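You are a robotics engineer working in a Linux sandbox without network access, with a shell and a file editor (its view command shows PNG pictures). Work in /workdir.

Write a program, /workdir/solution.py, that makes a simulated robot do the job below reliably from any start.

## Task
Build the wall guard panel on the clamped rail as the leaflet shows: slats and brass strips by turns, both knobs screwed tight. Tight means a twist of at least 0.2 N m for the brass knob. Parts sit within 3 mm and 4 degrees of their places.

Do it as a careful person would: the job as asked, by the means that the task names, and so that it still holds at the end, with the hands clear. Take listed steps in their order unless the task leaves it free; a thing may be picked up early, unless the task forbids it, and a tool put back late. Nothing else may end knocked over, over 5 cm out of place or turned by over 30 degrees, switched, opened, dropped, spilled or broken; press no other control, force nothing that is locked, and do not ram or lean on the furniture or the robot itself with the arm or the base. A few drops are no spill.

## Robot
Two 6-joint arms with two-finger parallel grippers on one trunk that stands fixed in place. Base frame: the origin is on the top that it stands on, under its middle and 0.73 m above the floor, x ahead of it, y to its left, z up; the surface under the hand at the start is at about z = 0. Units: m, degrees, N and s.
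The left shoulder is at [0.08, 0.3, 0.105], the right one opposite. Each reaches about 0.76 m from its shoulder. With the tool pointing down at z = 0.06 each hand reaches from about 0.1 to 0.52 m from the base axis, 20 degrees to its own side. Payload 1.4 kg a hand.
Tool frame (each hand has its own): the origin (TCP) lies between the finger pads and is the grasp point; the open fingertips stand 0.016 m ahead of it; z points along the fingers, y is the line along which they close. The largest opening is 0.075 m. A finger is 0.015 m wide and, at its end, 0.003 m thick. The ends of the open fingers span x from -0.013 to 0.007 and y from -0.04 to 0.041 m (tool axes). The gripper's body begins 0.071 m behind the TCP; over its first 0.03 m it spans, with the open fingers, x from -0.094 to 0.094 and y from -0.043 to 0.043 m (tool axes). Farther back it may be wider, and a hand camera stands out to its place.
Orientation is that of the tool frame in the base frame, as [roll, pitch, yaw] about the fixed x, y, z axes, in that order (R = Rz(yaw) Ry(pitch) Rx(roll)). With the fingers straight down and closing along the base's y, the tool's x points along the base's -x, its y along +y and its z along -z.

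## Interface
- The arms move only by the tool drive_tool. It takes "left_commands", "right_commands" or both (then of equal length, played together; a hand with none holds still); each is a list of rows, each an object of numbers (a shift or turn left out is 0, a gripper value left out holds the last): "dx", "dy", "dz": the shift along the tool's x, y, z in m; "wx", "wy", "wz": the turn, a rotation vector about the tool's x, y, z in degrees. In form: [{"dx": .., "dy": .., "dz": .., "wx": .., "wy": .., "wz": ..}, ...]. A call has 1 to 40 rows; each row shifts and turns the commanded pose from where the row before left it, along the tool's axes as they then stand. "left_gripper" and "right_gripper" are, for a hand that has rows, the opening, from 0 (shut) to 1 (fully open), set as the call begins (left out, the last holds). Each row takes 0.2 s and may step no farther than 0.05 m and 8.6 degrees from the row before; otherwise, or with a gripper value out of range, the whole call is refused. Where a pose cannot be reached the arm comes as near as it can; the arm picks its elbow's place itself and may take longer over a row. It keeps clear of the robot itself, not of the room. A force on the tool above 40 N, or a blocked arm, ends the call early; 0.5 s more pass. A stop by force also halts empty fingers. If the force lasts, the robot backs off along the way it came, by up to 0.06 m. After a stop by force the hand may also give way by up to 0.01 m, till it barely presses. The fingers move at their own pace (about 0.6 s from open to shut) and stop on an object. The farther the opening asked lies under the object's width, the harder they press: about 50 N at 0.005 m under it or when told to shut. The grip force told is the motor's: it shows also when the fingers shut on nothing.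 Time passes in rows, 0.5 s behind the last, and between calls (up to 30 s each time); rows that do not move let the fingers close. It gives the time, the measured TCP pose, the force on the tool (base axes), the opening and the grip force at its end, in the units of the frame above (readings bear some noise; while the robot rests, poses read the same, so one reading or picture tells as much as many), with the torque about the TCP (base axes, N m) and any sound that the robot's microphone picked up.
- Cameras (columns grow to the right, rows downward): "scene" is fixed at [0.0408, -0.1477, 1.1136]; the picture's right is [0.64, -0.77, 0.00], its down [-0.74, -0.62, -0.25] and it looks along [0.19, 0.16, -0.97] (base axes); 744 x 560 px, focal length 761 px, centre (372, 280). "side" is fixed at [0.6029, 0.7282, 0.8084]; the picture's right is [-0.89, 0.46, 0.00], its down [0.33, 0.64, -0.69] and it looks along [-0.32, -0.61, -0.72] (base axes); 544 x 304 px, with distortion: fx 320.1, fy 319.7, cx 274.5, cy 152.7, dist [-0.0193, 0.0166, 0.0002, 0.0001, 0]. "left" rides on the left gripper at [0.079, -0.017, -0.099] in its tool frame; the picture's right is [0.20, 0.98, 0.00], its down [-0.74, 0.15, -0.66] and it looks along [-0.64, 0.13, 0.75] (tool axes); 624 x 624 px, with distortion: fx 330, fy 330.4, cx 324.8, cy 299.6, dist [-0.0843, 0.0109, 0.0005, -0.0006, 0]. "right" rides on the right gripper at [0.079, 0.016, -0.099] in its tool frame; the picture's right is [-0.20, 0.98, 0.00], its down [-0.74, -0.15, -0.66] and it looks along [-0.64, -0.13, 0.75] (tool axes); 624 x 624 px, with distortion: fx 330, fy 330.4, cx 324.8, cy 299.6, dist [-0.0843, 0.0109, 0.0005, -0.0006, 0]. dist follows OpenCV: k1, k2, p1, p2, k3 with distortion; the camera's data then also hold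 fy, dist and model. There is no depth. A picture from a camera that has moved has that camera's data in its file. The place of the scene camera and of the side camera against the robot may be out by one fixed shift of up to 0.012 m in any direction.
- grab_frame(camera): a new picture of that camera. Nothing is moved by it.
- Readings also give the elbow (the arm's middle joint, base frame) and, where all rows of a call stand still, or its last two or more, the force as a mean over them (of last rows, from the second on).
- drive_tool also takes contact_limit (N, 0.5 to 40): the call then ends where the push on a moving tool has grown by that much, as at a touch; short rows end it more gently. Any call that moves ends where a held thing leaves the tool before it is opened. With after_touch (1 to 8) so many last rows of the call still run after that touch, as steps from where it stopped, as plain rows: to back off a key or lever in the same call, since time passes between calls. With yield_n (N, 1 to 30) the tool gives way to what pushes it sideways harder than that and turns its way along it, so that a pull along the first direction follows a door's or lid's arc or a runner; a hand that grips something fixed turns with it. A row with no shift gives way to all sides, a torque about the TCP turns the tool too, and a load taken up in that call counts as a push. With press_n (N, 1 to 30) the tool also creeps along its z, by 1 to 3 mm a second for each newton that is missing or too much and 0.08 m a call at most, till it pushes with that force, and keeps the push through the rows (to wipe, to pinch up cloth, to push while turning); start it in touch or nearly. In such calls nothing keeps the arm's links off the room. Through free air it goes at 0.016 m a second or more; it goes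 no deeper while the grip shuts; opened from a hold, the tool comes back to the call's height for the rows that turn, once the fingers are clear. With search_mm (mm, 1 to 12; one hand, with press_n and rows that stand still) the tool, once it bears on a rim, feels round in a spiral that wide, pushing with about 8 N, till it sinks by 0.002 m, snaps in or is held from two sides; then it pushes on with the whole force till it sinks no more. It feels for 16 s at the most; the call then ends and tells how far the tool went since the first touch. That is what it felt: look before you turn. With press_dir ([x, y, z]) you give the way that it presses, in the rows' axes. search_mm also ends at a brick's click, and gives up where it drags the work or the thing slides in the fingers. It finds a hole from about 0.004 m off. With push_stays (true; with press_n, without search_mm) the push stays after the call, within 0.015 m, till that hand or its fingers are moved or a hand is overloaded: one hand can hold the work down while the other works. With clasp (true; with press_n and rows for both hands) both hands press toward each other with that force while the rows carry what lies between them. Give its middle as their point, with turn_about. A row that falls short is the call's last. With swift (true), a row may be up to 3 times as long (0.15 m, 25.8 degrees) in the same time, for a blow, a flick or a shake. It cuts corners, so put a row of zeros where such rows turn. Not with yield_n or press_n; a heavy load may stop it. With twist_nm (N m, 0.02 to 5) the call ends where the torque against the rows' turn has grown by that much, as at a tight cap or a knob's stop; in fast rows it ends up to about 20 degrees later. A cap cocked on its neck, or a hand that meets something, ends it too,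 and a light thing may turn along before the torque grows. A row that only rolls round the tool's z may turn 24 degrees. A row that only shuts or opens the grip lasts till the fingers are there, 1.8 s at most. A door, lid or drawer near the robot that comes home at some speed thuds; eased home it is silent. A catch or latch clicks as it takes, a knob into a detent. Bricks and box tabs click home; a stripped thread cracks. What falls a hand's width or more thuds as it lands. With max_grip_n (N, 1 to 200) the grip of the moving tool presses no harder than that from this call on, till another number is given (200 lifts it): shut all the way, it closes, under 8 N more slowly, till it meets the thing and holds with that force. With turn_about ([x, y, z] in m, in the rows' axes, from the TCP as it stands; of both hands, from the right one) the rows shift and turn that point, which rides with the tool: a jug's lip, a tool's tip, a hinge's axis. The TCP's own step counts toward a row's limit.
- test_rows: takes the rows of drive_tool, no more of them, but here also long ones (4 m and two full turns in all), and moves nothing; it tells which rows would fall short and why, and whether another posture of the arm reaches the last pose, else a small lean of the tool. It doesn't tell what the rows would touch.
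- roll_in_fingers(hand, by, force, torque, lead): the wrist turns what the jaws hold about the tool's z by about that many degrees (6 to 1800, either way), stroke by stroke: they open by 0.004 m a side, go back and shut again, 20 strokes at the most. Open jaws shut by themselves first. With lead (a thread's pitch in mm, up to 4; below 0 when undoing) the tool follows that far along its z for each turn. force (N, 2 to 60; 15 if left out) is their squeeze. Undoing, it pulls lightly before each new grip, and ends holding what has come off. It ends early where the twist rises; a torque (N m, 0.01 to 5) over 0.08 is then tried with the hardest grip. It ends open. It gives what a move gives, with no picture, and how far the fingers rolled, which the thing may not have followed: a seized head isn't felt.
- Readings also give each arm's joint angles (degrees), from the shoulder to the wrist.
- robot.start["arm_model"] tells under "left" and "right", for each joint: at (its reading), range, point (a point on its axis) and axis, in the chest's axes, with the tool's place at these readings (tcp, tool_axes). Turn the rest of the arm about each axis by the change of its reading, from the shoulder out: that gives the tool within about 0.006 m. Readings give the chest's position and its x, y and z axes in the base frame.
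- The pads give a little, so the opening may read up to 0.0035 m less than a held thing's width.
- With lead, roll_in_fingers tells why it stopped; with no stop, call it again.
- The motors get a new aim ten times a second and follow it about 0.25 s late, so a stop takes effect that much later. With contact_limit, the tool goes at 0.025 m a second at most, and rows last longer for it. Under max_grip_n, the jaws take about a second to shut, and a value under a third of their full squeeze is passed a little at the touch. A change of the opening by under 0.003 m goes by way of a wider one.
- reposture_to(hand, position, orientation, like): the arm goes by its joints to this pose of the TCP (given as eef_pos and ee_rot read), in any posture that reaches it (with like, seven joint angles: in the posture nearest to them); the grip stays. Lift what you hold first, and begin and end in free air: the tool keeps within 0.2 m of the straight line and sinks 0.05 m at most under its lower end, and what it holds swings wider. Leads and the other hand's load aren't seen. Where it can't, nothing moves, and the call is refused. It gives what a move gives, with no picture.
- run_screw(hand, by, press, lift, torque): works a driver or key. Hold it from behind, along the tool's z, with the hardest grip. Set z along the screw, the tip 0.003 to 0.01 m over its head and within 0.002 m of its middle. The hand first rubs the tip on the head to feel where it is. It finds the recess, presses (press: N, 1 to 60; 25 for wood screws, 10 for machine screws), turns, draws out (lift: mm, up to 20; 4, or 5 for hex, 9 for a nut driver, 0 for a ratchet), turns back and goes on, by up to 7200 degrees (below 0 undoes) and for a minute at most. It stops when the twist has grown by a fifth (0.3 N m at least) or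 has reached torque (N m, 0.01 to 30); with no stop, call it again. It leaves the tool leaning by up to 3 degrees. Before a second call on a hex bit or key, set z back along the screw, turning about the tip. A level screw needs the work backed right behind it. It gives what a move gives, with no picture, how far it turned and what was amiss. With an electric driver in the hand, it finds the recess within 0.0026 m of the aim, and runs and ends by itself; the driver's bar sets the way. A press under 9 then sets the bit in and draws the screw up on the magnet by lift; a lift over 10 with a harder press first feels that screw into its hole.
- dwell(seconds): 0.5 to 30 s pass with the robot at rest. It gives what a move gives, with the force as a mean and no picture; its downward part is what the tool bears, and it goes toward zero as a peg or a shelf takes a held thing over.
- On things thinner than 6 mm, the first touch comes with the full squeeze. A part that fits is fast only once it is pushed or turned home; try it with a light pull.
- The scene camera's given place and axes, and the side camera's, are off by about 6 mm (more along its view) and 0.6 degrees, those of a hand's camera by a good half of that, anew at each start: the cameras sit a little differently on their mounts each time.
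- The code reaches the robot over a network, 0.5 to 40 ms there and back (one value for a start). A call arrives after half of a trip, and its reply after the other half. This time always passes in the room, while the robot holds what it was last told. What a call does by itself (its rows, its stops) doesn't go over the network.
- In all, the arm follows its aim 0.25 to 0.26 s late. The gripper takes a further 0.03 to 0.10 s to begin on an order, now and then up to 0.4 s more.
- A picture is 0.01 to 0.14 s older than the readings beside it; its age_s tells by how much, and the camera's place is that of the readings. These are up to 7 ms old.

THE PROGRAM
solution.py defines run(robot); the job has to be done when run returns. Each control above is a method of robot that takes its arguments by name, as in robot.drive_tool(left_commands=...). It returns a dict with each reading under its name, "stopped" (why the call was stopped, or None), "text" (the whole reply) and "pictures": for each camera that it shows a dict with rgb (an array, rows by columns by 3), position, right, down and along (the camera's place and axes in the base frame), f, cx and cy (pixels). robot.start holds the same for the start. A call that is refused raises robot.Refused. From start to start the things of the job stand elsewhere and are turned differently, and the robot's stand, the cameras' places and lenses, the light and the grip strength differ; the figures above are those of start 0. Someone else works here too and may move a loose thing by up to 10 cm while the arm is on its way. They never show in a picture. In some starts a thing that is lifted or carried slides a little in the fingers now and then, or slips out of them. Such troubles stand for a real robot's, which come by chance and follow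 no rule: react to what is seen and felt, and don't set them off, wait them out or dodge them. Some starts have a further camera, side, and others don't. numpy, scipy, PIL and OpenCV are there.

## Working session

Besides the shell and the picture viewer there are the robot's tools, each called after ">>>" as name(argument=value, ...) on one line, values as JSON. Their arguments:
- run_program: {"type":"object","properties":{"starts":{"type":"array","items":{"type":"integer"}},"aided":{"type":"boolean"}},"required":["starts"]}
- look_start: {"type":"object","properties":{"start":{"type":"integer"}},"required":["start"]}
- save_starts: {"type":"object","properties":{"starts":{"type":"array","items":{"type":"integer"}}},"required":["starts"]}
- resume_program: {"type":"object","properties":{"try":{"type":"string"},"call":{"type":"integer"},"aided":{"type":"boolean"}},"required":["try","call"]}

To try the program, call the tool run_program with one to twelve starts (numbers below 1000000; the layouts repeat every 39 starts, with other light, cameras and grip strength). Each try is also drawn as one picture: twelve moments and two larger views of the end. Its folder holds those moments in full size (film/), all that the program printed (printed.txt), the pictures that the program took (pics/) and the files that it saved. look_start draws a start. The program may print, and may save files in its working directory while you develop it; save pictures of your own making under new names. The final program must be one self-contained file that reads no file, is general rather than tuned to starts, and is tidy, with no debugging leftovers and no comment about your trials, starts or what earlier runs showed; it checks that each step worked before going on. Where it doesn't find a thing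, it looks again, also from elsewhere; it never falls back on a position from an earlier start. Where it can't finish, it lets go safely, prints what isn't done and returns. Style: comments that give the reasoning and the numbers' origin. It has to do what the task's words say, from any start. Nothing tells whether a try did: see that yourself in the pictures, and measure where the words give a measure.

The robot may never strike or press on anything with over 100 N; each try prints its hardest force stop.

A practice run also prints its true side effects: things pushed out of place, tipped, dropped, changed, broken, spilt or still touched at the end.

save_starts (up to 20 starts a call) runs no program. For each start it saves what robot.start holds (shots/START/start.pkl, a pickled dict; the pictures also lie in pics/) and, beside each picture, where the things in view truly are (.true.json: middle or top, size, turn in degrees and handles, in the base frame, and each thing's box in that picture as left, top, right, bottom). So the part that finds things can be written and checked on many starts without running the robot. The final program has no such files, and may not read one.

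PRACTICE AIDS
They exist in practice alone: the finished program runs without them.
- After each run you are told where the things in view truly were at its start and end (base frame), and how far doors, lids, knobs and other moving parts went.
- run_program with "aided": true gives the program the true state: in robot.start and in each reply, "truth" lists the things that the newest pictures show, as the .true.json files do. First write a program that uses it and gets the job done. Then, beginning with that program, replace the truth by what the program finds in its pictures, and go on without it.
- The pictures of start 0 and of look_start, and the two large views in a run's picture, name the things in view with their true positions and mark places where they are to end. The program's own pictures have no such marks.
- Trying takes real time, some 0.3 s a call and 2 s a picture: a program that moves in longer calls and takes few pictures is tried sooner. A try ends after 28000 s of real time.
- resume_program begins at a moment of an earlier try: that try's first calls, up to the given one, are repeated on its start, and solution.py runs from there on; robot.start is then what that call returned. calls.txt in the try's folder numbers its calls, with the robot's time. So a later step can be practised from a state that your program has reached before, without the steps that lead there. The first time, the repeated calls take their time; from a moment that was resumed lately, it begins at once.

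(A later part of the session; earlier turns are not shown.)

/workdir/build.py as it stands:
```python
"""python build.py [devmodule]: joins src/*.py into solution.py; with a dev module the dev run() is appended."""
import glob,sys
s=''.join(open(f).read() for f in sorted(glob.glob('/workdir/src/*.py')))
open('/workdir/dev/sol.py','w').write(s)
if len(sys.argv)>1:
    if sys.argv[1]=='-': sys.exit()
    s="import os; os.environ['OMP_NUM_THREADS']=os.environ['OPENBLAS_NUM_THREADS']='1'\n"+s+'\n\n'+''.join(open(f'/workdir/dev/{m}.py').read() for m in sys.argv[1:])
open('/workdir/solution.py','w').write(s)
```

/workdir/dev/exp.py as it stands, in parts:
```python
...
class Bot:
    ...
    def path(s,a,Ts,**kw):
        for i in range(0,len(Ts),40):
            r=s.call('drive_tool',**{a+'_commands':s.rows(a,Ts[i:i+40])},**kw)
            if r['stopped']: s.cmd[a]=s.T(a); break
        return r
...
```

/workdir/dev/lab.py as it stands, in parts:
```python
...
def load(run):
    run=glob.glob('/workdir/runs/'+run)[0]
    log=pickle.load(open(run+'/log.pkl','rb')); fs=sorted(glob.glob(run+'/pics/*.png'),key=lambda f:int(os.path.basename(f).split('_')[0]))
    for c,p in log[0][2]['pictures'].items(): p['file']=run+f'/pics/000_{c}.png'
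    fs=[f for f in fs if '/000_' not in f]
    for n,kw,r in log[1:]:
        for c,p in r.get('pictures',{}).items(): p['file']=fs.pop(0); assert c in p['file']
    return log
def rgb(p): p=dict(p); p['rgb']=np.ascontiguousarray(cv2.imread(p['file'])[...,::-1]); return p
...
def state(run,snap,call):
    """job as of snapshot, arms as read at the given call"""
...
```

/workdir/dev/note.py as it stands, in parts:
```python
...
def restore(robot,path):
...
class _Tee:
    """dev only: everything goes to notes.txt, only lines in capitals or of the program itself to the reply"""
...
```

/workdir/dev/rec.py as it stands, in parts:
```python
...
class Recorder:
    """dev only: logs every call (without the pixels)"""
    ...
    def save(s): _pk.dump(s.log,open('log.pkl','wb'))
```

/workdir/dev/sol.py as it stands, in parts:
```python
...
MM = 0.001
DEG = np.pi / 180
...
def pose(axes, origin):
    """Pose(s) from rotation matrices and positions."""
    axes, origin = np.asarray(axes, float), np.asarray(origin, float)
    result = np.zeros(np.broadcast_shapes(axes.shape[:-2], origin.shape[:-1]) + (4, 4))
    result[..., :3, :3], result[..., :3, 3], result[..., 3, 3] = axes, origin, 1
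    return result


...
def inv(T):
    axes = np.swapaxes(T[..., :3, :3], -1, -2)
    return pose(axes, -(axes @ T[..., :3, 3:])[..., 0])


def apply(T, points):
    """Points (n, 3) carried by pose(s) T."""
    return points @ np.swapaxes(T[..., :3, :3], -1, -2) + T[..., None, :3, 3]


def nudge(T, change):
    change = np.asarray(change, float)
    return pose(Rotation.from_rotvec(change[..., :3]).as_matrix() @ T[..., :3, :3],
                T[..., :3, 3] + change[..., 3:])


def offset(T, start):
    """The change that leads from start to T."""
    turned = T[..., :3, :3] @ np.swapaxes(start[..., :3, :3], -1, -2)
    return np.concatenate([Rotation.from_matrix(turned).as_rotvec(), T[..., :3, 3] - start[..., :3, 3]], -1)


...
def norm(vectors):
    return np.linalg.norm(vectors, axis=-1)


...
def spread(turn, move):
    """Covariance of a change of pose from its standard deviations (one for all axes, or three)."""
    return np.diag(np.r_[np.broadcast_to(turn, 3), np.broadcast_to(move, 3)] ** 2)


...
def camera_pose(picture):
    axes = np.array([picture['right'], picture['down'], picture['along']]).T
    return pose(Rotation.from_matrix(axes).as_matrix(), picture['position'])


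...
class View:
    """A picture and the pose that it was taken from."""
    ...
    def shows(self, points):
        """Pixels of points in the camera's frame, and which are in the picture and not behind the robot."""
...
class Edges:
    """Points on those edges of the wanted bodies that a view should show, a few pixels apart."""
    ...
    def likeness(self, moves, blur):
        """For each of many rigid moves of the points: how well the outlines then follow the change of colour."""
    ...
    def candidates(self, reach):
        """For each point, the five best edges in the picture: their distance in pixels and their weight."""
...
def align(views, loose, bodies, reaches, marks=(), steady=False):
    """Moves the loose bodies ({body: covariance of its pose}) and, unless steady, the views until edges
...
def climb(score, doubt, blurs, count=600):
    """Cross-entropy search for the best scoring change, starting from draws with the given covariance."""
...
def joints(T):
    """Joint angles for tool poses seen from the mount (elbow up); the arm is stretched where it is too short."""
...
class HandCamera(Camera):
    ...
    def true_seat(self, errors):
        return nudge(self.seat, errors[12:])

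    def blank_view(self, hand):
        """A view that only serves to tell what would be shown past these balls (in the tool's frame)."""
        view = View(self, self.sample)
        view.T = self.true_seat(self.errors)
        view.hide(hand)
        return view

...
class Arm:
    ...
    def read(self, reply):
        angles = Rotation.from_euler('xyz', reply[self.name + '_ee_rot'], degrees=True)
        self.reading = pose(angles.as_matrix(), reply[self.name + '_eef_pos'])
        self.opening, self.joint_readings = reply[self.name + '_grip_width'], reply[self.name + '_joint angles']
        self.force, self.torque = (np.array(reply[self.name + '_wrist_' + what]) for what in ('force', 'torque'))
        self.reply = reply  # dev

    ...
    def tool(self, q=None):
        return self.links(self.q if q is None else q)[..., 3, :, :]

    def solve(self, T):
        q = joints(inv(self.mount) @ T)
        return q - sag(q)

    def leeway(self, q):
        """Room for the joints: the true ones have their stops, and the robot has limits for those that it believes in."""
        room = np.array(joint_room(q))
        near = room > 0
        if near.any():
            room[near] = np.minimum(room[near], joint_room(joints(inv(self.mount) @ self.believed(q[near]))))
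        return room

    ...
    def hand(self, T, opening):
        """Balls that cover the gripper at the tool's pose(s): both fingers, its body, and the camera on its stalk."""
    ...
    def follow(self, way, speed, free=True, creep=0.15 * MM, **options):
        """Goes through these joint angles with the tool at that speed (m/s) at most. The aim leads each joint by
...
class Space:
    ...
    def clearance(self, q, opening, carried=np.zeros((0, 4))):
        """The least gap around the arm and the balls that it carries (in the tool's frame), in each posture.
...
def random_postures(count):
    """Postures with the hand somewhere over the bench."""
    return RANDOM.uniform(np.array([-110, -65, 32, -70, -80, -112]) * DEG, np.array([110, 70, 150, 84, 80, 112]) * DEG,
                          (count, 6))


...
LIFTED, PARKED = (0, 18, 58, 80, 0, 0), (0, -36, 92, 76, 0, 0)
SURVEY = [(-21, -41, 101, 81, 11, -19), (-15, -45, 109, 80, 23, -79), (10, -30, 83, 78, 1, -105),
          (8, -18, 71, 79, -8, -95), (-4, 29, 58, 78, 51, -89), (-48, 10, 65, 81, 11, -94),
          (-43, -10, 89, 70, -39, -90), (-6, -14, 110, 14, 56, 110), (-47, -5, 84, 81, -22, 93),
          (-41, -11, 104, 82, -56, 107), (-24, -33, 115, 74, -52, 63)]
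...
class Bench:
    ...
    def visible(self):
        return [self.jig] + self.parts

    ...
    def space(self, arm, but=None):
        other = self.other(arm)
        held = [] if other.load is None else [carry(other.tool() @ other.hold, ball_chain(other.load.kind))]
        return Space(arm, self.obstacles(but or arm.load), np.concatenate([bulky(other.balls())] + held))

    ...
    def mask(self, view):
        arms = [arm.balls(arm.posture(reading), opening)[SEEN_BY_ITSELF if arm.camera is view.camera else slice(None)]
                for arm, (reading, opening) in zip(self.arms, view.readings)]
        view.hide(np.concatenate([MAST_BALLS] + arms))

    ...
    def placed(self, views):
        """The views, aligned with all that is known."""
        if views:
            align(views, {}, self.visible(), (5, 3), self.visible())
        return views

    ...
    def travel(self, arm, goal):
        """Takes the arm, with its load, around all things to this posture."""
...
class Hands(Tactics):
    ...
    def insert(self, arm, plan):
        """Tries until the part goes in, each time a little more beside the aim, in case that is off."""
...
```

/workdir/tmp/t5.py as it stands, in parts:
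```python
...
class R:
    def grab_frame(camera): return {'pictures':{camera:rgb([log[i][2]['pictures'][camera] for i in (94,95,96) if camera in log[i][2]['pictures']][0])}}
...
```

View /workdir/tmp/a.png

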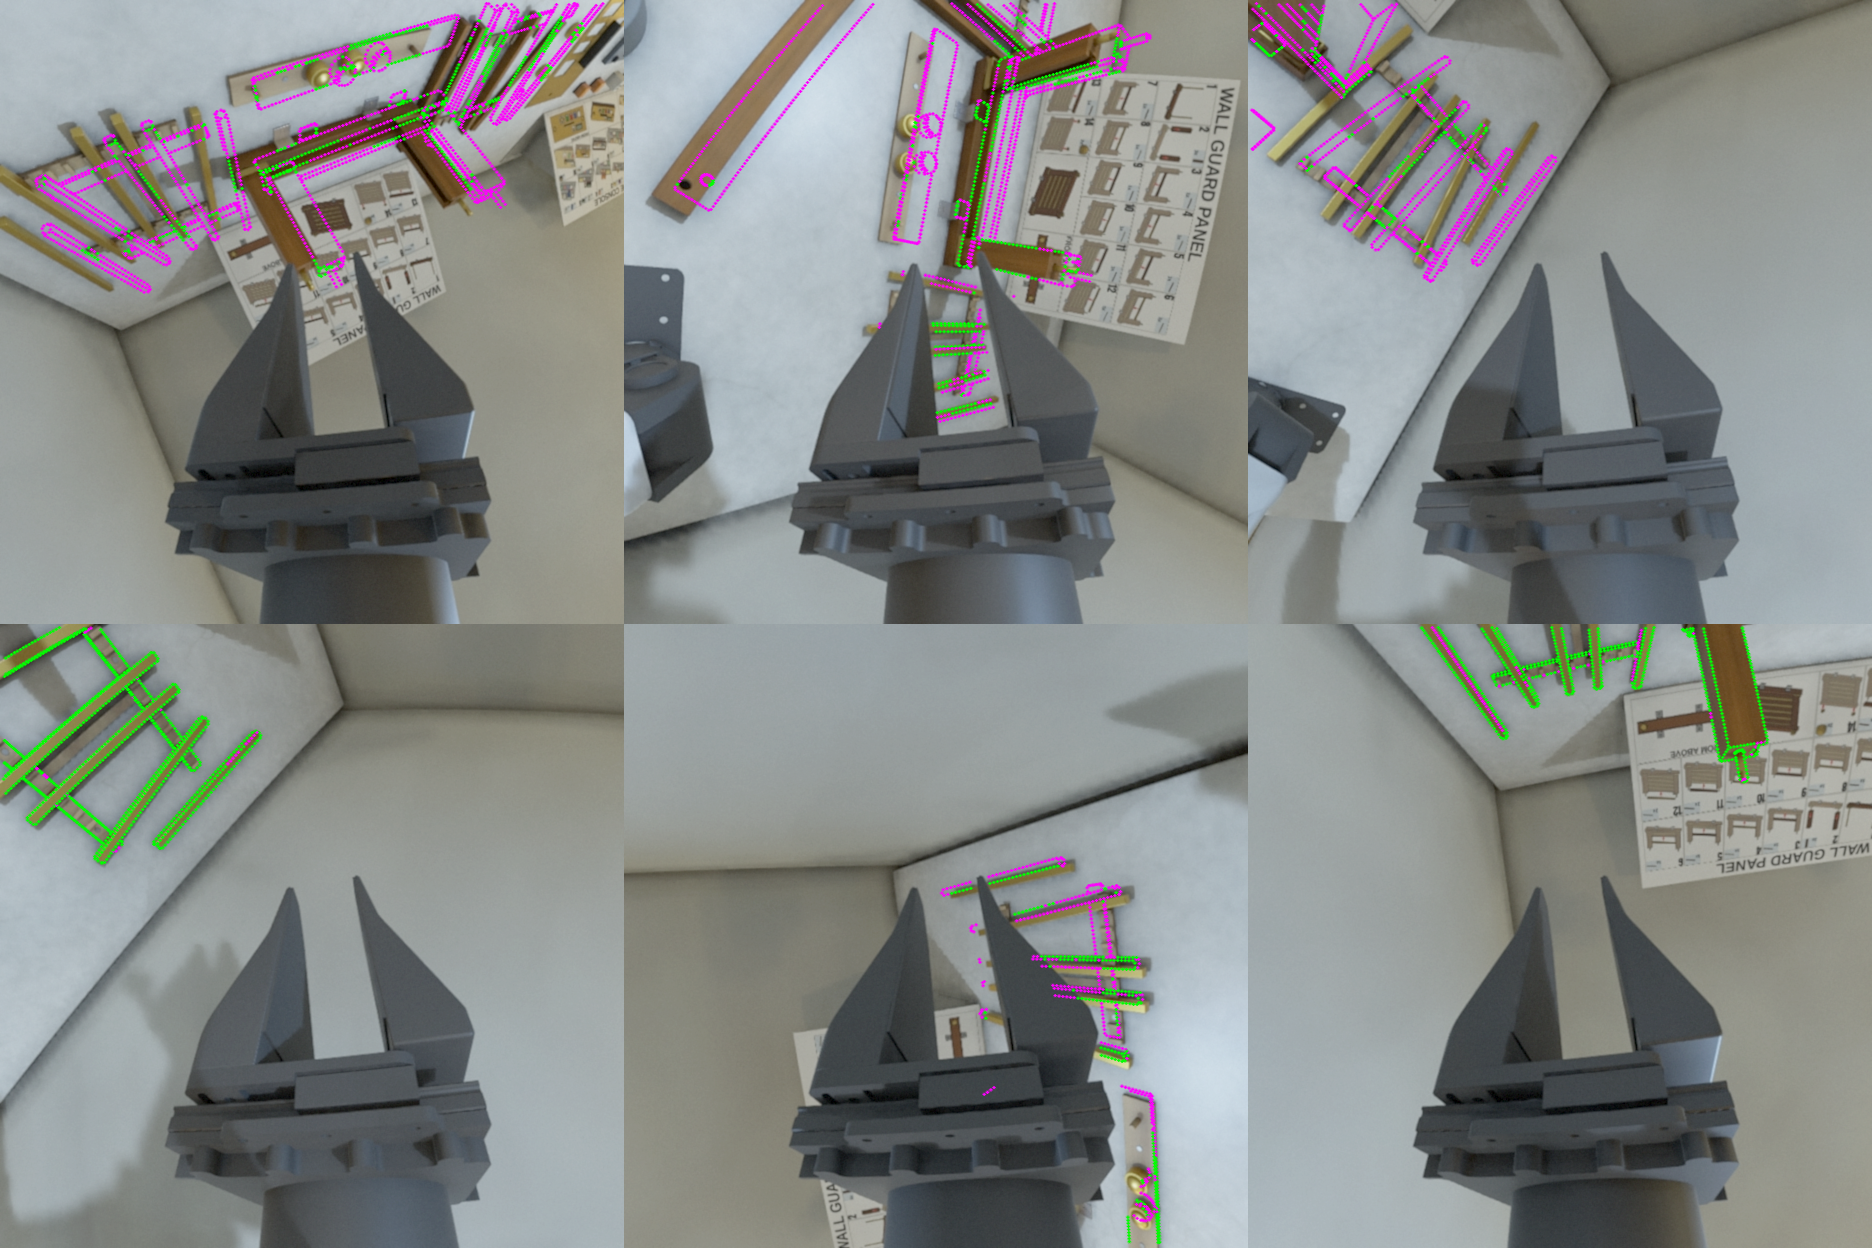

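```bash
cd /workdir; cat > tmp/mv.py <<'E'
import sys; sys.path.insert(0,'/workdir/dev')
from lab import *
run,a,b=sys.argv[1],int(sys.argv[2]),int(sys.argv[3])
log=pickle.load(open(f'/workdir/runs/{run}/log.pkl','rb'))
def rd(r,n): return pose(Rotation.from_euler('xyz',r[n+'_ee_rot'],degrees=True).as_matrix(),r[n+'_eef_pos'])
seat={n:inv(rd(log[0][2],n))@camera_pose(log[0][2]['pictures'][n]) for n in ('left','right')}
last=log[0][2]
for i,(f,kw,r) in enumerate(log[:b+1]):
    if f=='grab_frame' and i>=a and kw['camera'] in seat:
        n=kw['camera']; p=r['pictures'][n]; d=offset(camera_pose(p)@inv(seat[n]),rd(last,n))
        print(i,n,np.r_[d[:3]/DEG,d[3:]/MM].round(1),'age',p.get('age_s'),r.get('time'),last['time'],last[n+'_joint angles'])
    if 'left_eef_pos' in r: last=r
print(log[b][2].keys()); print(log[b][2]['text']); print(log[b-1][2]['text'])
E
python tmp/mv.py 022_start46 250 273;python tmp/mv.py 022_start46 221 221; sed -n 250,260p runs/022_start46/calls.txt | cut -c1-200
```

```text
250 left [ 0.1  0.1  0.1 -0.5  0.1 -0.7] age 0.053 None 514.5 [-0.5, -35.9, 0.0, 92.0, 74.8, 89.4, 1.6]
252 right [ 0.1  0.1  0.1 -0.4  0.5  0. ] age 0.04 None 517.2 [46.5, -44.2, 0.0, 98.4, 76.5, 100.7, 38.9]
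254 right [ 0.1 -0.1 -0.  -0.7 -0.1 -1. ] age 0.023 None 520.7 [35.8, -50.1, 0.0, 107.9, 72.3, 83.8, 95.0]
256 right [ 0.  -0.1  0.  -0.9  0.5 -1. ] age 0.03 None 523.9 [-11.0, -33.5, 0.0, 80.1, 75.3, 89.4, 104.9]
258 right [ 0.  -0.1 -0.  -1.2  0.  -0.6] age 0.052 None 525.9 [-6.4, -22.6, 0.0, 70.1, 75.2, 101.8, 98.2]
260 right [ 0.  -0.  -0.  -1.1  0.1 -1.1] age 0.033 None 529.8 [5.5, 18.1, 0.0, 72.2, 62.1, 41.7, 93.6]
262 right [ 0.1 -0.  -0.  -0.7  0.1 -0.8] age 0.049 None 533.4 [54.0, 7.3, 0.0, 66.5, 72.1, 83.7, 101.4]
264 right [ 0.  -0.   0.  -0.8  0.1 -0.3] age 0.033 None 536.4 [51.3, -11.2, 0.0, 87.1, 70.4, 135.5, 101.5]
266 right [-0.   0.  -0.  -1.4  1.2 -0.2] age 0.025 None 543.4 [9.0, -22.8, 0.0, 115.4, 5.7, 39.1, -106.5]
268 right [-0.  -0.  -0.  -1.   1.8 -0.4] age 0.041 None 547.1 [54.8, -6.9, 0.0, 83.6, 76.8, 117.0, -83.1]
269 right [-0.  -0.  -0.  -1.   1.8 -0.4] age 0.034 None 547.1 [54.8, -6.9, 0.0, 83.6, 76.8, 117.0, -83.1]
271 right [-0.   0.  -0.  -0.1  1.3  0.2] age 0.03 None 550.8 [36.0, -33.8, 0.0, 111.0, 85.9, 148.6, -40.7]
273 right [ 0.  -0.1  0.1 -1.1  0.1  0.6] age 0.033 None 555.0 [9.4, -40.1, 0.0, 89.1, 73.3, 100.1, 6.6]
dict_keys(['stopped', 'text', 'taken', 'pictures'])
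taken
time: 555.0
left_eef_pos: [0.2479, 0.2988, 0.3154]
left_ee_rot: [-177.5, 49.1, -176.9]
left_wrist_force: [-0.1, -1.0, 0.5]
left_wrist_torque: [0.02, 0.01, -0.02]
left_grip_width: 0.0201
left_grasp_force: 0.2
left_joint angles: [-0.6, -35.9, 0.0, 91.9, 74.8, 89.3, 1.6]
left_elbow: [-0.0749, 0.299, 0.3192]
right_eef_pos: [0.2354, -0.2955, 0.3485]
right_ee_rot: [179.5, 58.3, 176.9]
right_wrist_force: [0.2, 1.1, 0.4]
right_wrist_torque: [0.01, -0.02, -0.01]
right_grip_width: 0.0258
right_grasp_force: 0.1
right_joint angles: [9.4, -40.1, 0.0, 89.1, 73.3, 100.1, 6.6]
right_elbow: [-0.0879, -0.3241, 0.307]
right joints allow a turn about the tool's z of: [140.0, -120.0]
chest position: [0.0001, -0.0002, 0.105]
chest axes: [[1.0, 0.0, 0.0], [0.0, 1.0, 0.0], [0.0, 0.0, 1.0]]
stops so far: 1
221 right [ 0.1 -0.   0.1 -0.1  0.6  0.3] age 0.023 None 461.9 [-19.0, 9.4, 0.0, 114.5, 8.1, 77.1, -13.4]
dict_keys(['stopped', 'text', 'taken', 'pictures'])
taken
time: 461.9
left_eef_pos: [0.3848, 0.125, 0.2466]
left_ee_rot: [-118.6, 12.4, -168.3]
left_wrist_force: [0.2, -0.6, 0.1]
left_wrist_torque: [0.02, 0.0, 0.02]
left_grip_width: 0.0201
left_grasp_force: 0.1
left_joint angles: [4.8, 1.4, 0.0, 96.8, 45.1, 35.6, 28.4]
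left_elbow: [0.086, 0.298, 0.3691]
right_eef_pos: [0.4929, -0.4202, 0.0871]
right_ee_rot: [-177.7, 49.2, -178.8]
right_wrist_force: [0.8, -0.1, -0.8]
right_wrist_torque: [-0.01, 0.02, -0.01]
right_grip_width: 0.0258
right_grasp_force: 0.1
right_joint angles: [-19.0, 9.4, 0.0, 114.5, 8.1, 77.1, -13.4]
right_elbow: [0.12, -0.321, 0.3649]
right joints allow a turn about the tool's z of: [130.0, -100.0]
chest position: [0.0001, -0.0002, 0.105]
chest axes: [[1.0, 0.0, 0.0], [0.0, 1.0, 0.0], [0.0, 0.0, 1.0]]
stops so far: 1
250 514.6 s grab_frame
251 517.2 s drive_tool
252 517.3 s grab_frame
253 520.7 s drive_tool
254 520.7 s grab_frame
255 523.9 s drive_tool
256 523.9 s grab_frame
257 525.9 s drive_tool
258 526.0 s grab_frame
259 529.8 s drive_tool
260 529.8 s grab_frame
```

```bash
cd /workdir; cat > dev/x5.py <<'E'
def run(robot):
    import sys
    sys.stdout=_Tee(); robot=Recorder(robot)
    try:
        job=restore(robot,'/workdir/runs/022_start46/snap53.pkl'); arm=job.arms[1]
        for posture in map(arm.mirror,SURVEY[:3]+[SURVEY[1],SURVEY[4],SURVEY[9],SURVEY[10],PARKED]):
            job.travel(arm,posture)
            for t in (0,.5,1,2):
                if t: arm.read(robot.dwell(seconds=t))
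                robot.grab_frame(camera='right')
    finally: robot.save(); sys.stdout=sys.stdout.out
E
python build.py rec note x2 x5
```

```text
(no output)
```

>>> resume_program(try="022_start46", call=53)

```text
start 46: the program ran to its end; ended at 192 s after 67 calls; force stops 0; side effects: none; picture: runs/023_start46/film.png
truly, at the start (base frame, m): grooved stile middle [0.221, 0.19, 0.076], turned -151.0 degrees; grooved stile middle [0.474, -0.083, 0.032], turned 73.0 degrees; teak slat middle [0.43, 0.381, 0.005], turned 166.0 degrees; brass strip middle [0.429, -0.196, 0.006], turned -5.0 degrees; teak slat middle [0.405, 0.302, 0.015], turned 0.0 degrees; brass strip middle [0.405, -0.258, 0.012], turned 0.0 degrees; teak slat middle [0.405, 0.265, 0.015], turned 0.0 degrees; brass strip middle [0.405, -0.295, 0.012], turned 0.0 degrees; teak slat middle [0.401, 0.158, 0.009], turned -4.0 degrees; brass strip middle [0.478, -0.412, 0.006], turned 2.0 degrees; teak slat middle [0.405, 0.191, 0.015], turned 0.0 degrees; brass strip middle [0.415, -0.358, 0.012], turned 7.0 degrees; top rail middle [0.144, -0.009, 0.009], turned -115.0 degrees; brass knob middle [0.306, 0.0, 0.016], turned 91.0 degrees; brass knob middle [0.31, -0.045, 0.016], turned 90.0 degrees; plate nut middle [0.345, 0.465, 0.01], turned 90.0 degrees
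truly, at the end (base frame, m): grooved stile middle [0.221, 0.19, 0.076], turned -151.0 degrees; grooved stile middle [0.474, -0.083, 0.032], turned 73.0 degrees; teak slat middle [0.43, 0.381, 0.005], turned 166.0 degrees; brass strip middle [0.429, -0.196, 0.006], turned -5.0 degrees; teak slat middle [0.405, 0.302, 0.015], turned 0.0 degrees; brass strip middle [0.405, -0.258, 0.012], turned 0.0 degrees; teak slat middle [0.405, 0.265, 0.015], turned 0.0 degrees; brass strip middle [0.405, -0.295, 0.012], turned 0.0 degrees; teak slat middle [0.401, 0.158, 0.009], turned -4.0 degrees; brass strip middle [0.478, -0.412, 0.006], turned 2.0 degrees; teak slat middle [0.405, 0.191, 0.015], turned 0.0 degrees; brass strip middle [0.415, -0.358, 0.012], turned 7.0 degrees; top rail middle [0.144, -0.009, 0.009], turned -115.0 degrees; brass knob middle [0.306, 0.0, 0.016], turned 91.0 degrees; brass knob middle [0.31, -0.045, 0.016], turned 90.0 degrees; plate nut middle [0.345, 0.465, 0.01], turned 90.0 degrees
```

```bash
cd /workdir; cat > tmp/c47.py <<'E'
import sys; sys.path.insert(0,'/workdir/dev')
from lab import *
job,_=state('022_start46',53,53); d='/workdir/runs/023_start46'
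log=pickle.load(open(d+'/log.pkl','rb')); fs=sorted(glob.glob(d+'/pics/*_right.png'),key=lambda f:int(os.path.basename(f).split('_')[0]))
n=sum(f=='grab_frame' for f,_,_ in log); fs=fs[-n:]; B=job.visible(); arm=job.arms[1]
def agr(v):
    e=Edges(v,B,B); pl,w=e.candidates(3); return np.minimum((w*np.exp(-.5*pl**2)).max(1,initial=0)/.2,1).mean() if len(pl) else 0,len(pl)
for f,kw,r in log[1:]:
    if 'left_eef_pos' in r:
        for a in job.arms: a.read(r)
        t=r['time']
        if f=='drive_tool': print('move',len(kw['right_commands']),'t',t,'true',(arm.q/DEG).round(1),'true-believed',((arm.q-joints(inv(arm.mount)@arm.reading))/DEG).round(1))
    if f=='grab_frame':
        p=r['pictures']['right']; p['file']=fs.pop(0); v=View(arm.camera,rgb(p)); v.readings=[(x.reading,x.opening) for x in job.arms]; job.mask(v)
        job.placed([v])
        if agr(v)[0]<.8:
            e=Edges(v,B,B,spacing=8); ch=climb(lambda d,blur:e.likeness(v.T@inv(nudge(v.T,d)),blur),spread(1.5*DEG,6*MM),np.geomspace(9,2.5,12)); v.T=nudge(v.T,ch)
        ex=v.expected; v.expected=v.T; v.camera.scatter=lambda s:spread(1*DEG,5*MM); align([v],{},B,(8,5,3),B); v.expected=ex; del v.camera.scatter
        dd=offset(v.T,v.expected); qt=arm.solve(v.T@inv(arm.camera.true_seat(arm.camera.errors)))
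        print('   ',t,np.r_[dd[:3]/DEG,dd[3:]/MM].round(1),'%.2f/%d'%agr(v),'dq',((qt-arm.q)/DEG).round(1),'read',(arm.reading[:3,3]/MM).round(1))
E
python tmp/c47.py
```

```text
move 10 t 118.1 true [ 21.  -41.3 101.4  80.5 -10.4  20.6] true-believed [-23.    2.9   2.6   4.4 -19.3 -17.1]
    118.1 [-0.8 -2.3  5.2 -5.3 -1.6 -2.8] 0.93/2290 dq [ 7.6 -0.8  0.3 -1.3  2.7  0.5] read [ 176.1 -187.   300.5]
    119.2 [ 1.1 -2.5  5.4 -1.8 -5.1 -2.1] 0.92/2298 dq [ 1.3 -0.8  0.3 -1.5 -2.7 -3.3] read [ 174.6 -186.1  300. ]
    120.8 [ 1.  -2.7  0.2  5.  -4.3 -2. ] 0.93/2249 dq [-4.4 -0.8  0.3 -1.6 -3.  -3.6] read [ 173.6 -184.9  299.2]
    123.3 [ 1.  -2.7  0.2  5.1 -4.3 -2. ] 0.93/2247 dq [-4.4 -0.8  0.3 -1.6 -3.  -3.6] read [ 173.7 -185.   299.2]
move 14 t 126.7 true [ 14.5 -44.8 108.7  80.1 -23.7  77.8] true-believed [-21.5   4.9   1.4   7.4 -17.8 -17.1]
    126.7 [ 2.  -2.4 -0.8  0.8 -6.4  2.7] 0.94/1750 dq [-5.6 -1.2  0.8 -0.9 -4.1 -3.4] read [ 165.8 -147.9  307.9]
    127.8 [ 2.1 -2.4 -0.6  0.  -6.4  2.6] 0.94/1756 dq [-5.7 -1.2  0.8 -1.  -4.4 -3.6] read [ 166.1 -148.1  307.8]
    129.4 [ 2.1 -2.4 -0.6  0.1 -6.4  2.6] 0.94/1756 dq [-5.7 -1.2  0.8 -1.  -4.4 -3.6] read [ 166.1 -148.1  307.8]
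    132.0 [ 2.1 -2.4 -0.6  0.  -6.4  2.7] 0.93/1758 dq [-5.7 -1.2  0.8 -1.  -4.4 -3.5] read [ 166.1 -148.1  307.8]
move 13 t 135.2 true [-11.1 -29.7  83.   78.1  -2.8 102.9] true-believed [-0.6  3.8  2.8  3.3 -2.5 -2.2]
    135.2 [  0.4   0.   -6.6   8.4 -23.6   2. ] 0.94/1114 dq [-6.7 -0.2  0.   0.2 -0.4  0.2] read [ 286.6 -297.9  420.8]
    136.3 [ -0.9   0.6  -5.3  10.3 -11.   -0.5] 0.94/1102 dq [-0.5  0.2 -0.4  0.5  4.2  2.5] read [ 287.3 -300.5  421.3]
    137.9 [-0.4  0.1  0.2 -1.5  5.  -1.3] 0.93/1154 dq [ 2.7 -0.7  0.6  0.1  2.2  1.2] read [ 287.3 -299.2  421.3]
    140.5 [-0.4  0.1  0.2 -1.5  5.  -1.3] 0.93/1156 dq [ 2.6 -0.7  0.6  0.1  2.1  1.2] read [ 287.3 -299.1  421.3]
move 13 t 143.7 true [ 15.7 -45.5 109.3  80.1 -21.5  80.6] true-believed [-23.3   4.6   1.6   6.9 -19.2 -18.1]
    143.7 [ -0.7  -1.6   6.5 -22.4   2.5  -4. ] 0.93/1890 dq [ 8.6 -1.6  1.  -1.2  2.2  0.9] read [ 166.1 -149.5  305.3]
    144.8 [  2.   -2.2   7.4 -21.1  -4.    2.3] 0.93/1936 dq [ 2.1 -1.2  0.7 -0.8 -4.3 -3.8] read [ 166.3 -150.   304.6]
    146.3 [ 2.2 -2.5 -0.5  0.  -6.7  3.1] 0.94/1747 dq [-6.  -1.3  0.8 -0.9 -4.6 -3.8] read [ 165.4 -149.2  305. ]
    148.9 [ 2.2 -2.6 -0.5 -0.1 -6.8  2.9] 0.94/1747 dq [-6.1 -1.3  0.8 -0.9 -4.7 -3.9] read [ 165.5 -149.3  305. ]
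move 17 t 152.9 true [  3.7  29.   58.   77.7 -52.2  89. ] true-believed [ -1.4  10.8 -14.6  15.5  -2.4  -4.3]
    152.9 [  0.1  -0.1  -6.   11.  -42.    0. ] 0.92/1904 dq [-5.8 -1.3  2.4 -1.3  0.1  0.2] read [ 462.2 -108.4  281.9]
    154.0 [ 0.1  0.  -0.4 -1.4 -1.9 -0.8] 0.92/2008 dq [-0.1 -1.3  2.6 -1.6  0.   0.4] read [ 462.4 -106.4  281.1]
    155.6 [ 0.1  0.1 -0.2 -1.8 -1.  -1. ] 0.92/2015 dq [-0.1 -1.3  2.5 -1.5  0.   0.3] read [ 461.9 -104.7  280.8]
    158.2 [ 0.1  0.1 -0.2 -1.7 -0.8 -1.1] 0.92/2015 dq [-0.  -1.3  2.4 -1.4  0.   0.3] read [ 461.9 -104.6  280.8]
move 9 t 160.6 true [  7.8   5.4  63.5  57.8 -39.9  89.7] true-believed [-2.6  7.4 -6.2  9.7 -4.2 -3.5]
move 36 t 168.4 true [  41.2  -11.2  104.3   81.    56.  -106.6] true-believed [ -8.6   0.4   1.7  -6.6  -2.7 -18.8]
    168.4 [-0.5 -0.5 -0.3 -1.6 -1.2  3.4] 0.92/1322 dq [ 0.2  0.1 -0.4  1.   0.8  0.8] read [ 324.3 -242.8  296.7]
    169.5 [-0.5 -0.5 -0.3 -1.6 -1.1  3.4] 0.93/1321 dq [ 0.2  0.1 -0.4  1.   0.8  0.9] read [ 324.3 -242.7  296.7]
    171.1 [-0.5 -0.5 -0.3 -1.8 -1.1  3.4] 0.93/1321 dq [ 0.3  0.1 -0.3  1.   0.8  0.9] read [ 324.3 -242.7  296.7]
    173.7 [-0.5 -0.5 -0.3 -1.7 -1.   3.5] 0.92/1322 dq [ 0.3  0.1 -0.3  1.   0.8  0.9] read [ 324.3 -242.7  296.7]
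move 14 t 177.1 true [ 24.  -33.1 115.1  73.4  52.2 -63.6] true-believed [-11.3   1.    3.5 -10.5  -6.7 -20.9]
    177.1 [-1.1 -1.3  0.7 -2.3 -4.1  3.3] 0.91/682 dq [-0.4 -1.6  0.7 -2.   0.9 -2.8] read [ 241.3 -365.   297.3]
    178.2 [-1.2 -1.2  0.7 -1.8 -3.5  4.1] 0.91/688 dq [-0.3 -1.4  0.4 -1.7  1.1 -2.6] read [ 241.3 -365.   297.3]
    179.8 [-1.2 -1.2  0.7 -1.9 -3.3  4.3] 0.91/686 dq [-0.2 -1.3  0.4 -1.7  1.1 -2.5] read [ 241.3 -365.   297.3]
    182.3 [-1.2 -1.3  0.7 -2.2 -3.7  3.8] 0.91/687 dq [-0.3 -1.5  0.6 -1.8  1.  -2.6] read [ 241.3 -365.   297.3]
move 18 t 186.6 true [ -0.1 -35.8  91.7  76.2  -0.1   0.2] true-believed [-8.1  3.6  3.1  2.7 -8.8 -6.4]
    186.6 [-0.5  0.2  0.1  1.3 -0.1  0.3] 0.88/686 dq [ 0.8  0.3 -0.2  0.1  0.9  0.1] read [ 237.1 -295.5  348.3]
    187.7 [-0.5  0.2  0.   1.4 -0.   0.4] 0.88/688 dq [ 0.8  0.4 -0.3  0.1  0.9  0.2] read [ 237.1 -295.2  348.3]
    189.2 [-0.5  0.2  0.   1.4 -0.2  0.5] 0.88/686 dq [ 0.8  0.4 -0.3  0.1  0.9  0.1] read [ 237.1 -295.2  348.3]
    191.8 [-0.5  0.2  0.   1.4 -0.1  0.3] 0.88/686 dq [ 0.8  0.3 -0.2  0.1  0.9  0.2] read [ 237.1 -295.2  348.4]
```

```bash
cd /workdir; cat > dev/x5.py <<'E'
def run(robot):
    import sys
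    sys.stdout=_Tee(); robot=Recorder(robot)
    try:
        job=restore(robot,'/workdir/runs/022_start46/snap53.pkl'); arm=job.arms[1]
        P=apply(job.jig.T,np.array([[0,-.13,.02],[0,.13,.02],[0,-.13,.2],[-.11,0,0],[0,-.3,0]]))
        view=arm.camera.blank_view(arm.hand(np.eye(4),arm.opening)[:-10])
        q=random_postures(60000); eyes=arm.tool(q)@arm.camera.true_seat(arm.camera.errors)
        ok=(view.shows(apply(inv(eyes),P))[1].sum(1)>=4)&(arm.leeway(q)>3*DEG)&(arm.tool(q)[:,2,3]>.1)&(norm(eyes[:,:3,3]-P.mean(0))<.4); q=q[ok]
        q=q[job.space(arm).clearance(q[:1500],arm.opening).__gt__(.029).nonzero()[0]]; print(len(q))
        pick=[0]
        for _ in range(35): pick.append(cdist(q,q[pick]).min(1).argmax())
        left=list(q[pick])
        while left:
            posture=left.pop(np.argmin([norm(p-arm.q) for p in left]))
            with suppress(Setback):
                way=job.space(arm).way(posture,arm.opening)
                if way is None: continue
                for p in way: arm.follow([p],.1)
                arm.read(robot.dwell(seconds=4)); robot.grab_frame(camera='right')
    finally: robot.save(); sys.stdout=sys.stdout.out
E
python build.py rec note x2 x5
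```

```text
(no output)
```

>>> resume_program(try="022_start46", call=53)

```text
start 46: the program ran to its end; ended at 458 s after 115 calls; force stops 0; side effects: none; picture: runs/024_start46/film.png
truly, at the start (base frame, m): grooved stile middle [0.221, 0.19, 0.076], turned -151.0 degrees; grooved stile middle [0.474, -0.083, 0.032], turned 73.0 degrees; teak slat middle [0.43, 0.381, 0.005], turned 166.0 degrees; brass strip middle [0.429, -0.196, 0.006], turned -5.0 degrees; teak slat middle [0.405, 0.302, 0.015], turned 0.0 degrees; brass strip middle [0.405, -0.258, 0.012], turned 0.0 degrees; teak slat middle [0.405, 0.265, 0.015], turned 0.0 degrees; brass strip middle [0.405, -0.295, 0.012], turned 0.0 degrees; teak slat middle [0.401, 0.158, 0.009], turned -4.0 degrees; brass strip middle [0.478, -0.412, 0.006], turned 2.0 degrees; teak slat middle [0.405, 0.191, 0.015], turned 0.0 degrees; brass strip middle [0.415, -0.358, 0.012], turned 7.0 degrees; top rail middle [0.144, -0.009, 0.009], turned -115.0 degrees; brass knob middle [0.306, 0.0, 0.016], turned 91.0 degrees; brass knob middle [0.31, -0.045, 0.016], turned 90.0 degrees; plate nut middle [0.345, 0.465, 0.01], turned 90.0 degrees
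truly, at the end (base frame, m): grooved stile middle [0.221, 0.19, 0.076], turned -151.0 degrees; grooved stile middle [0.474, -0.083, 0.032], turned 73.0 degrees; teak slat middle [0.43, 0.381, 0.005], turned 166.0 degrees; brass strip middle [0.429, -0.196, 0.006], turned -5.0 degrees; teak slat middle [0.405, 0.302, 0.015], turned 0.0 degrees; brass strip middle [0.405, -0.258, 0.012], turned 0.0 degrees; teak slat middle [0.405, 0.265, 0.015], turned 0.0 degrees; brass strip middle [0.405, -0.295, 0.012], turned 0.0 degrees; teak slat middle [0.401, 0.158, 0.009], turned -4.0 degrees; brass strip middle [0.478, -0.412, 0.006], turned 2.0 degrees; teak slat middle [0.405, 0.191, 0.015], turned 0.0 degrees; brass strip middle [0.415, -0.358, 0.012], turned 7.0 degrees; top rail middle [0.144, -0.009, 0.009], turned -115.0 degrees; brass knob middle [0.306, 0.0, 0.016], turned 91.0 degrees; brass knob middle [0.31, -0.045, 0.016], turned 90.0 degrees; plate nut middle [0.345, 0.465, 0.01], turned 90.0 degrees
   STOP 75 stopped in row 16 (right hand): the arm was blocked; the commanded pose is now the measured one
```

```bash
cd /workdir; cat > tmp/c48.py <<'E'
import sys; sys.path.insert(0,'/workdir/dev')
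from lab import *
job,_=state('022_start46',53,53); B=job.visible(); arm=job.arms[1]; out=[]
def agr(v):
    e=Edges(v,B,B); pl,w=e.candidates(3); return np.minimum((w*np.exp(-.5*pl**2)).max(1,initial=0)/.2,1).mean() if len(pl) else 0,len(pl)
for d,step in (('/workdir/runs/023_start46',4),('/workdir/runs/024_start46',1)):
  log=pickle.load(open(d+'/log.pkl','rb')); fs=sorted(glob.glob(d+'/pics/*_right.png'),key=lambda f:int(os.path.basename(f).split('_')[0]))
  n=sum(f=='grab_frame' for f,_,_ in log); fs=fs[-n:]; k=0
  for f,kw,r in log[1:]:
    if 'left_eef_pos' in r:
        for a in job.arms: a.read(r)
    if f=='grab_frame':
        p=r['pictures']['right']; p['file']=fs.pop(0); k+=1
        if k%step: continue
        v=View(arm.camera,rgb(p)); v.readings=[(x.reading,x.opening) for x in job.arms]; job.mask(v)
        job.placed([v])
        if agr(v)[0]<.8:
            e=Edges(v,B,B,spacing=8); ch=climb(lambda d,blur:e.likeness(v.T@inv(nudge(v.T,d)),blur),spread(1.5*DEG,6*MM),np.geomspace(9,2.5,12)); v.T=nudge(v.T,ch)
        ex=v.expected; v.expected=v.T; v.camera.scatter=lambda s:spread(1*DEG,5*MM); C=align([v],{},B,(8,5,3),B); v.expected=ex; del v.camera.scatter
        dd=offset(v.T,v.expected); qb=joints(inv(arm.mount)@v.given@inv(arm.camera.seat))
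        print(np.r_[dd[:3]/DEG,dd[3:]/MM].round(1),'%.2f/%d'%agr(v),(qb/DEG).round(),(np.sqrt(np.diag(C))/[DEG,DEG,DEG,MM,MM,MM]).round(2))
        if agr(v)[0]>.8: out.append((v.given,v.T,C))
pickle.dump((out,arm.camera.seat,arm.mount,arm.camera.errors,inv(arm.mount)@arm.camera.given@inv(arm.camera.seat)),open('/workdir/tmp/d46.pkl','wb'))
E
python tmp/c48.py
```

```text
[ 1.  -2.7  0.2  5.1 -4.3 -2. ] 0.93/2247 [ 45. -44.  99.  76.   8.  37.] [0.04 0.09 0.05 0.48 0.47 0.65]
[ 2.1 -2.4 -0.6  0.  -6.4  2.6] 0.93/1758 [ 36. -50. 108.  73.  -6.  95.] [0.06 0.13 0.05 0.85 0.55 0.79]
[-0.4  0.1  0.2 -1.5  5.  -1.3] 0.93/1156 [ -9. -34.  81.  75.   1. 107.] [0.16 0.29 0.08 2.31 1.39 0.96]
[ 2.2 -2.6 -0.5 -0.1 -6.8  2.9] 0.94/1747 [ 39. -50. 108.  73.  -2.  98.] [0.06 0.13 0.05 0.84 0.55 0.79]
[ 0.1  0.1 -0.2 -1.7 -0.8 -1.1] 0.92/2015 [  6.  18.  73.  62. -49.  94.] [0.05 0.07 0.04 0.5  0.43 0.37]
[-0.5 -0.5 -0.3 -1.7 -1.   3.5] 0.92/1322 [ 50. -11. 103.  88.  59. -87.] [0.06 0.13 0.04 0.89 0.53 0.45]
[-1.2 -1.3  0.7 -2.1 -3.7  3.8] 0.91/686 [ 36. -34. 111.  84.  59. -42.] [0.22 0.24 0.11 1.5  1.77 1.84]
[-0.5  0.2  0.   1.4 -0.1  0.3] 0.88/686 [  8. -40.  89.  74.   9.   7.] [0.13 0.25 0.17 1.43 1.53 1.66]
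[-0.1 -0.2 -0.2  0.  -0.2 -0.9] 0.94/2061 [ 23. -13.  79.  70. -20.  24.] [0.04 0.12 0.04 0.67 0.35 0.63]
[-0.2 -0.   0.2 -2.1  3.  -1.7] 0.95/1910 [ -2. -10.  94.  54. -41.  65.] [0.06 0.14 0.03 0.91 0.42 0.3 ]
[-0.  -0.4 -0.2 -5.1  2.3  1.9] 0.92/1637 [-13.  17. 110.  68. -76.  96.] [0.05 0.06 0.04 0.3  0.2  0.36]
[-0.  -0.   0.3 -4.4  3.3 -2.3] 0.94/1848 [-17.   4. 107.  14. -72.  93.] [0.04 0.07 0.04 0.41 0.25 0.35]
[-0.2  0.  -0.2 -4.   1.9 -3.5] 0.92/1692 [ -5. -27. 142.  31. -41.  96.] [0.05 0.09 0.04 0.42 0.22 0.2 ]
[-0.6 -0.1  0.2 -5.8  0.5 -7.2] 0.94/1776 [  7. -41. 153. -30. -35. 107.] [0.04 0.1  0.05 0.48 0.33 0.41]
[-0.3 -0.1  0.2 -2.4 -4.6 -3. ] 0.92/1968 [ 53. -34. 142. -10.  17.  91.] [0.03 0.08 0.04 0.34 0.3  0.33]
[-0.5 -1.5  0.7 -0.9 -7.4  1.7] 0.86/1864 [ 80.   0. 129.  -7.  74.  98.] [0.03 0.07 0.05 0.22 0.22 0.3 ]
[-0.3 -0.3  0.5 -1.6 -1.  -1.7] 0.90/1716 [73. -9. 97. 39. 45. 85.] [0.04 0.13 0.06 0.48 0.38 0.7 ]
[-0.3  0.3  0.1  1.   1.7  1.2] 0.93/2249 [70. 22. 56. 66. 18. 55.] [0.03 0.05 0.04 0.15 0.32 0.25]
[-0.   0.2  0.1 -0.3  2.4  0.1] 0.92/1479 [ 15.   4.  71.  73.  -1. 108.] [0.1  0.12 0.05 0.77 0.63 0.37]
[-0.   0.2 -0.2 -2.4 -2.  -2.2] 0.96/2321 [ 21.  31.  57.  56. -39.  91.] [0.04 0.04 0.02 0.24 0.34 0.13]
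[-0.   0.2  0.1 -2.6  1.1 -3. ] 0.95/1679 [  4.  27.  60.  63. -55.  40.] [0.04 0.07 0.03 0.4  0.25 0.23]
[-0.1 -0.4 -0.2 -2.8  2.6 -1.5] 0.92/2544 [ -9.  13. 103.  70. -37. -28.] [0.02 0.06 0.02 0.19 0.1  0.2 ]
[ 0.  -0.  -0.5 -0.4  0.8 -2. ] 0.93/1823 [ 16. -28. 108.  66. -44. -53.] [0.05 0.07 0.07 0.62 0.23 0.39]
[-0.  -0.2 -0.3 -2.2  0.8 -1.2] 0.95/1750 [   4.  -43.  118.   71.  -25. -102.] [0.06 0.06 0.05 0.49 0.21 0.43]
[ 0.3 -0.4  0.2 -0.8 -5.3 -3.2] 0.94/2155 [  29.  -65.  146.   37.    9. -102.] [0.05 0.05 0.03 0.29 0.17 0.31]
[-0.1 -0.1 -0.1 -4.2 -0.7 -3.5] 0.93/1649 [   6.  -45.  150.    8.  -45. -108.] [0.05 0.04 0.05 0.25 0.18 0.33]
[-0.2  0.   0.3 -4.7  2.7 -1.8] 0.94/1391 [ -11.  -12.  145.  -36.  -73. -100.] [0.05 0.04 0.06 0.32 0.39 0.4 ]
[ 0.2 -0.   0.  -2.9  4.3 -2.1] 0.85/1798 [-24. -20. 136.  26. -59. -65.] [0.03 0.05 0.06 0.37 0.17 0.18]
[ 0.1 -0.3 -0.1 -3.6 -2.9 -5.5] 0.89/1618 [ 18. -32. 147.  -2. -21. -29.] [0.03 0.06 0.05 0.22 0.16 0.22]
[-0.2 -0.1  0.3 -2.5 -0.4 -2.4] 0.94/1384 [ 13. -34. 130.  17.  16. -60.] [0.05 0.13 0.06 0.61 0.22 0.58]
[-0.1 -0.6  0.2  3.4 -3.9 -2.2] 0.94/1920 [ 45. -52. 125.  45.  15.  -5.] [0.03 0.09 0.06 0.43 0.35 0.56]
[-0.1 -1.3  0.6  2.6 -4.9 -0.6] 0.89/2031 [ 72. -35. 138.  35.  40.  32.] [0.03 0.06 0.06 0.24 0.33 0.32]
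[-0.7 -1.2 -1.3 -3.3 -2.2  7.1] 0.91/1466 [ 81.   3. 123.  73.  65.  18.] [0.05 0.09 0.06 0.29 0.36 0.43]
[-0.5 -0.8  0.4 -1.7 -0.7  4.9] 0.92/1555 [ 73.  15.  90.  57.  73. -40.] [0.04 0.09 0.04 0.46 0.29 0.33]
[-0.3  0.1  0.2  1.1  3.2  1. ] 0.90/1589 [ 52.  24.  59.  66.  40. -79.] [0.05 0.07 0.04 0.46 0.4  0.23]
[-0.1  0.   0.1  0.1  0.4  0.8] 0.94/1638 [ 33.  -1.  82.  56.   6. -39.] [0.05 0.08 0.05 0.43 0.24 0.44]
[ 0.1 -0.5  0.1  1.5  0.2  0.5] 0.93/1810 [ 72. -21.  90.  74.  21.  -4.] [0.05 0.09 0.06 0.64 0.39 0.47]
[ 0.3 -2.   0.8  1.6  1.8  3.7] 0.94/1611 [ 79. -34. 101.  67.  36. -52.] [0.06 0.1  0.07 0.82 0.36 0.49]
[-1.6 -4.4  1.8 -1.  -4.6 10.2] 0.93/1406 [ 71. -36. 140.  34.  69. -48.] [0.05 0.07 0.05 0.42 0.28 0.39]
[-0.7 -1.5  0.9 -4.4 -4.3  6.2] 0.92/2087 [ 66. -10. 147.   3.  63. -93.] [0.02 0.08 0.03 0.28 0.13 0.25]
[ 0.1 -0.1  0.1  0.6 -3.4 -1.6] 0.89/1668 [ 33. -52. 128.  56.   5.  61.] [0.05 0.1  0.06 0.36 0.5  0.61]
[ 0.2 -0.6 -0.4 -3.3  6.9  0.6] 0.93/2019 [-33. -27. 134.  78. -54.  28.] [0.04 0.07 0.04 0.5  0.27 0.27]
[-0.2 -0.2 -0.2 -4.2  1.3 -3.6] 0.93/2133 [ -4.  -7. 122.  37. -73.  11.] [0.03 0.08 0.04 0.34 0.19 0.37]
[  3.7  -0.3  -0.4 -23.    8.4  16.3] 0.92/1876 [-41. -49. 139.  51. -84.  21.] [0.04 0.1  0.05 0.46 0.42 0.55]
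```

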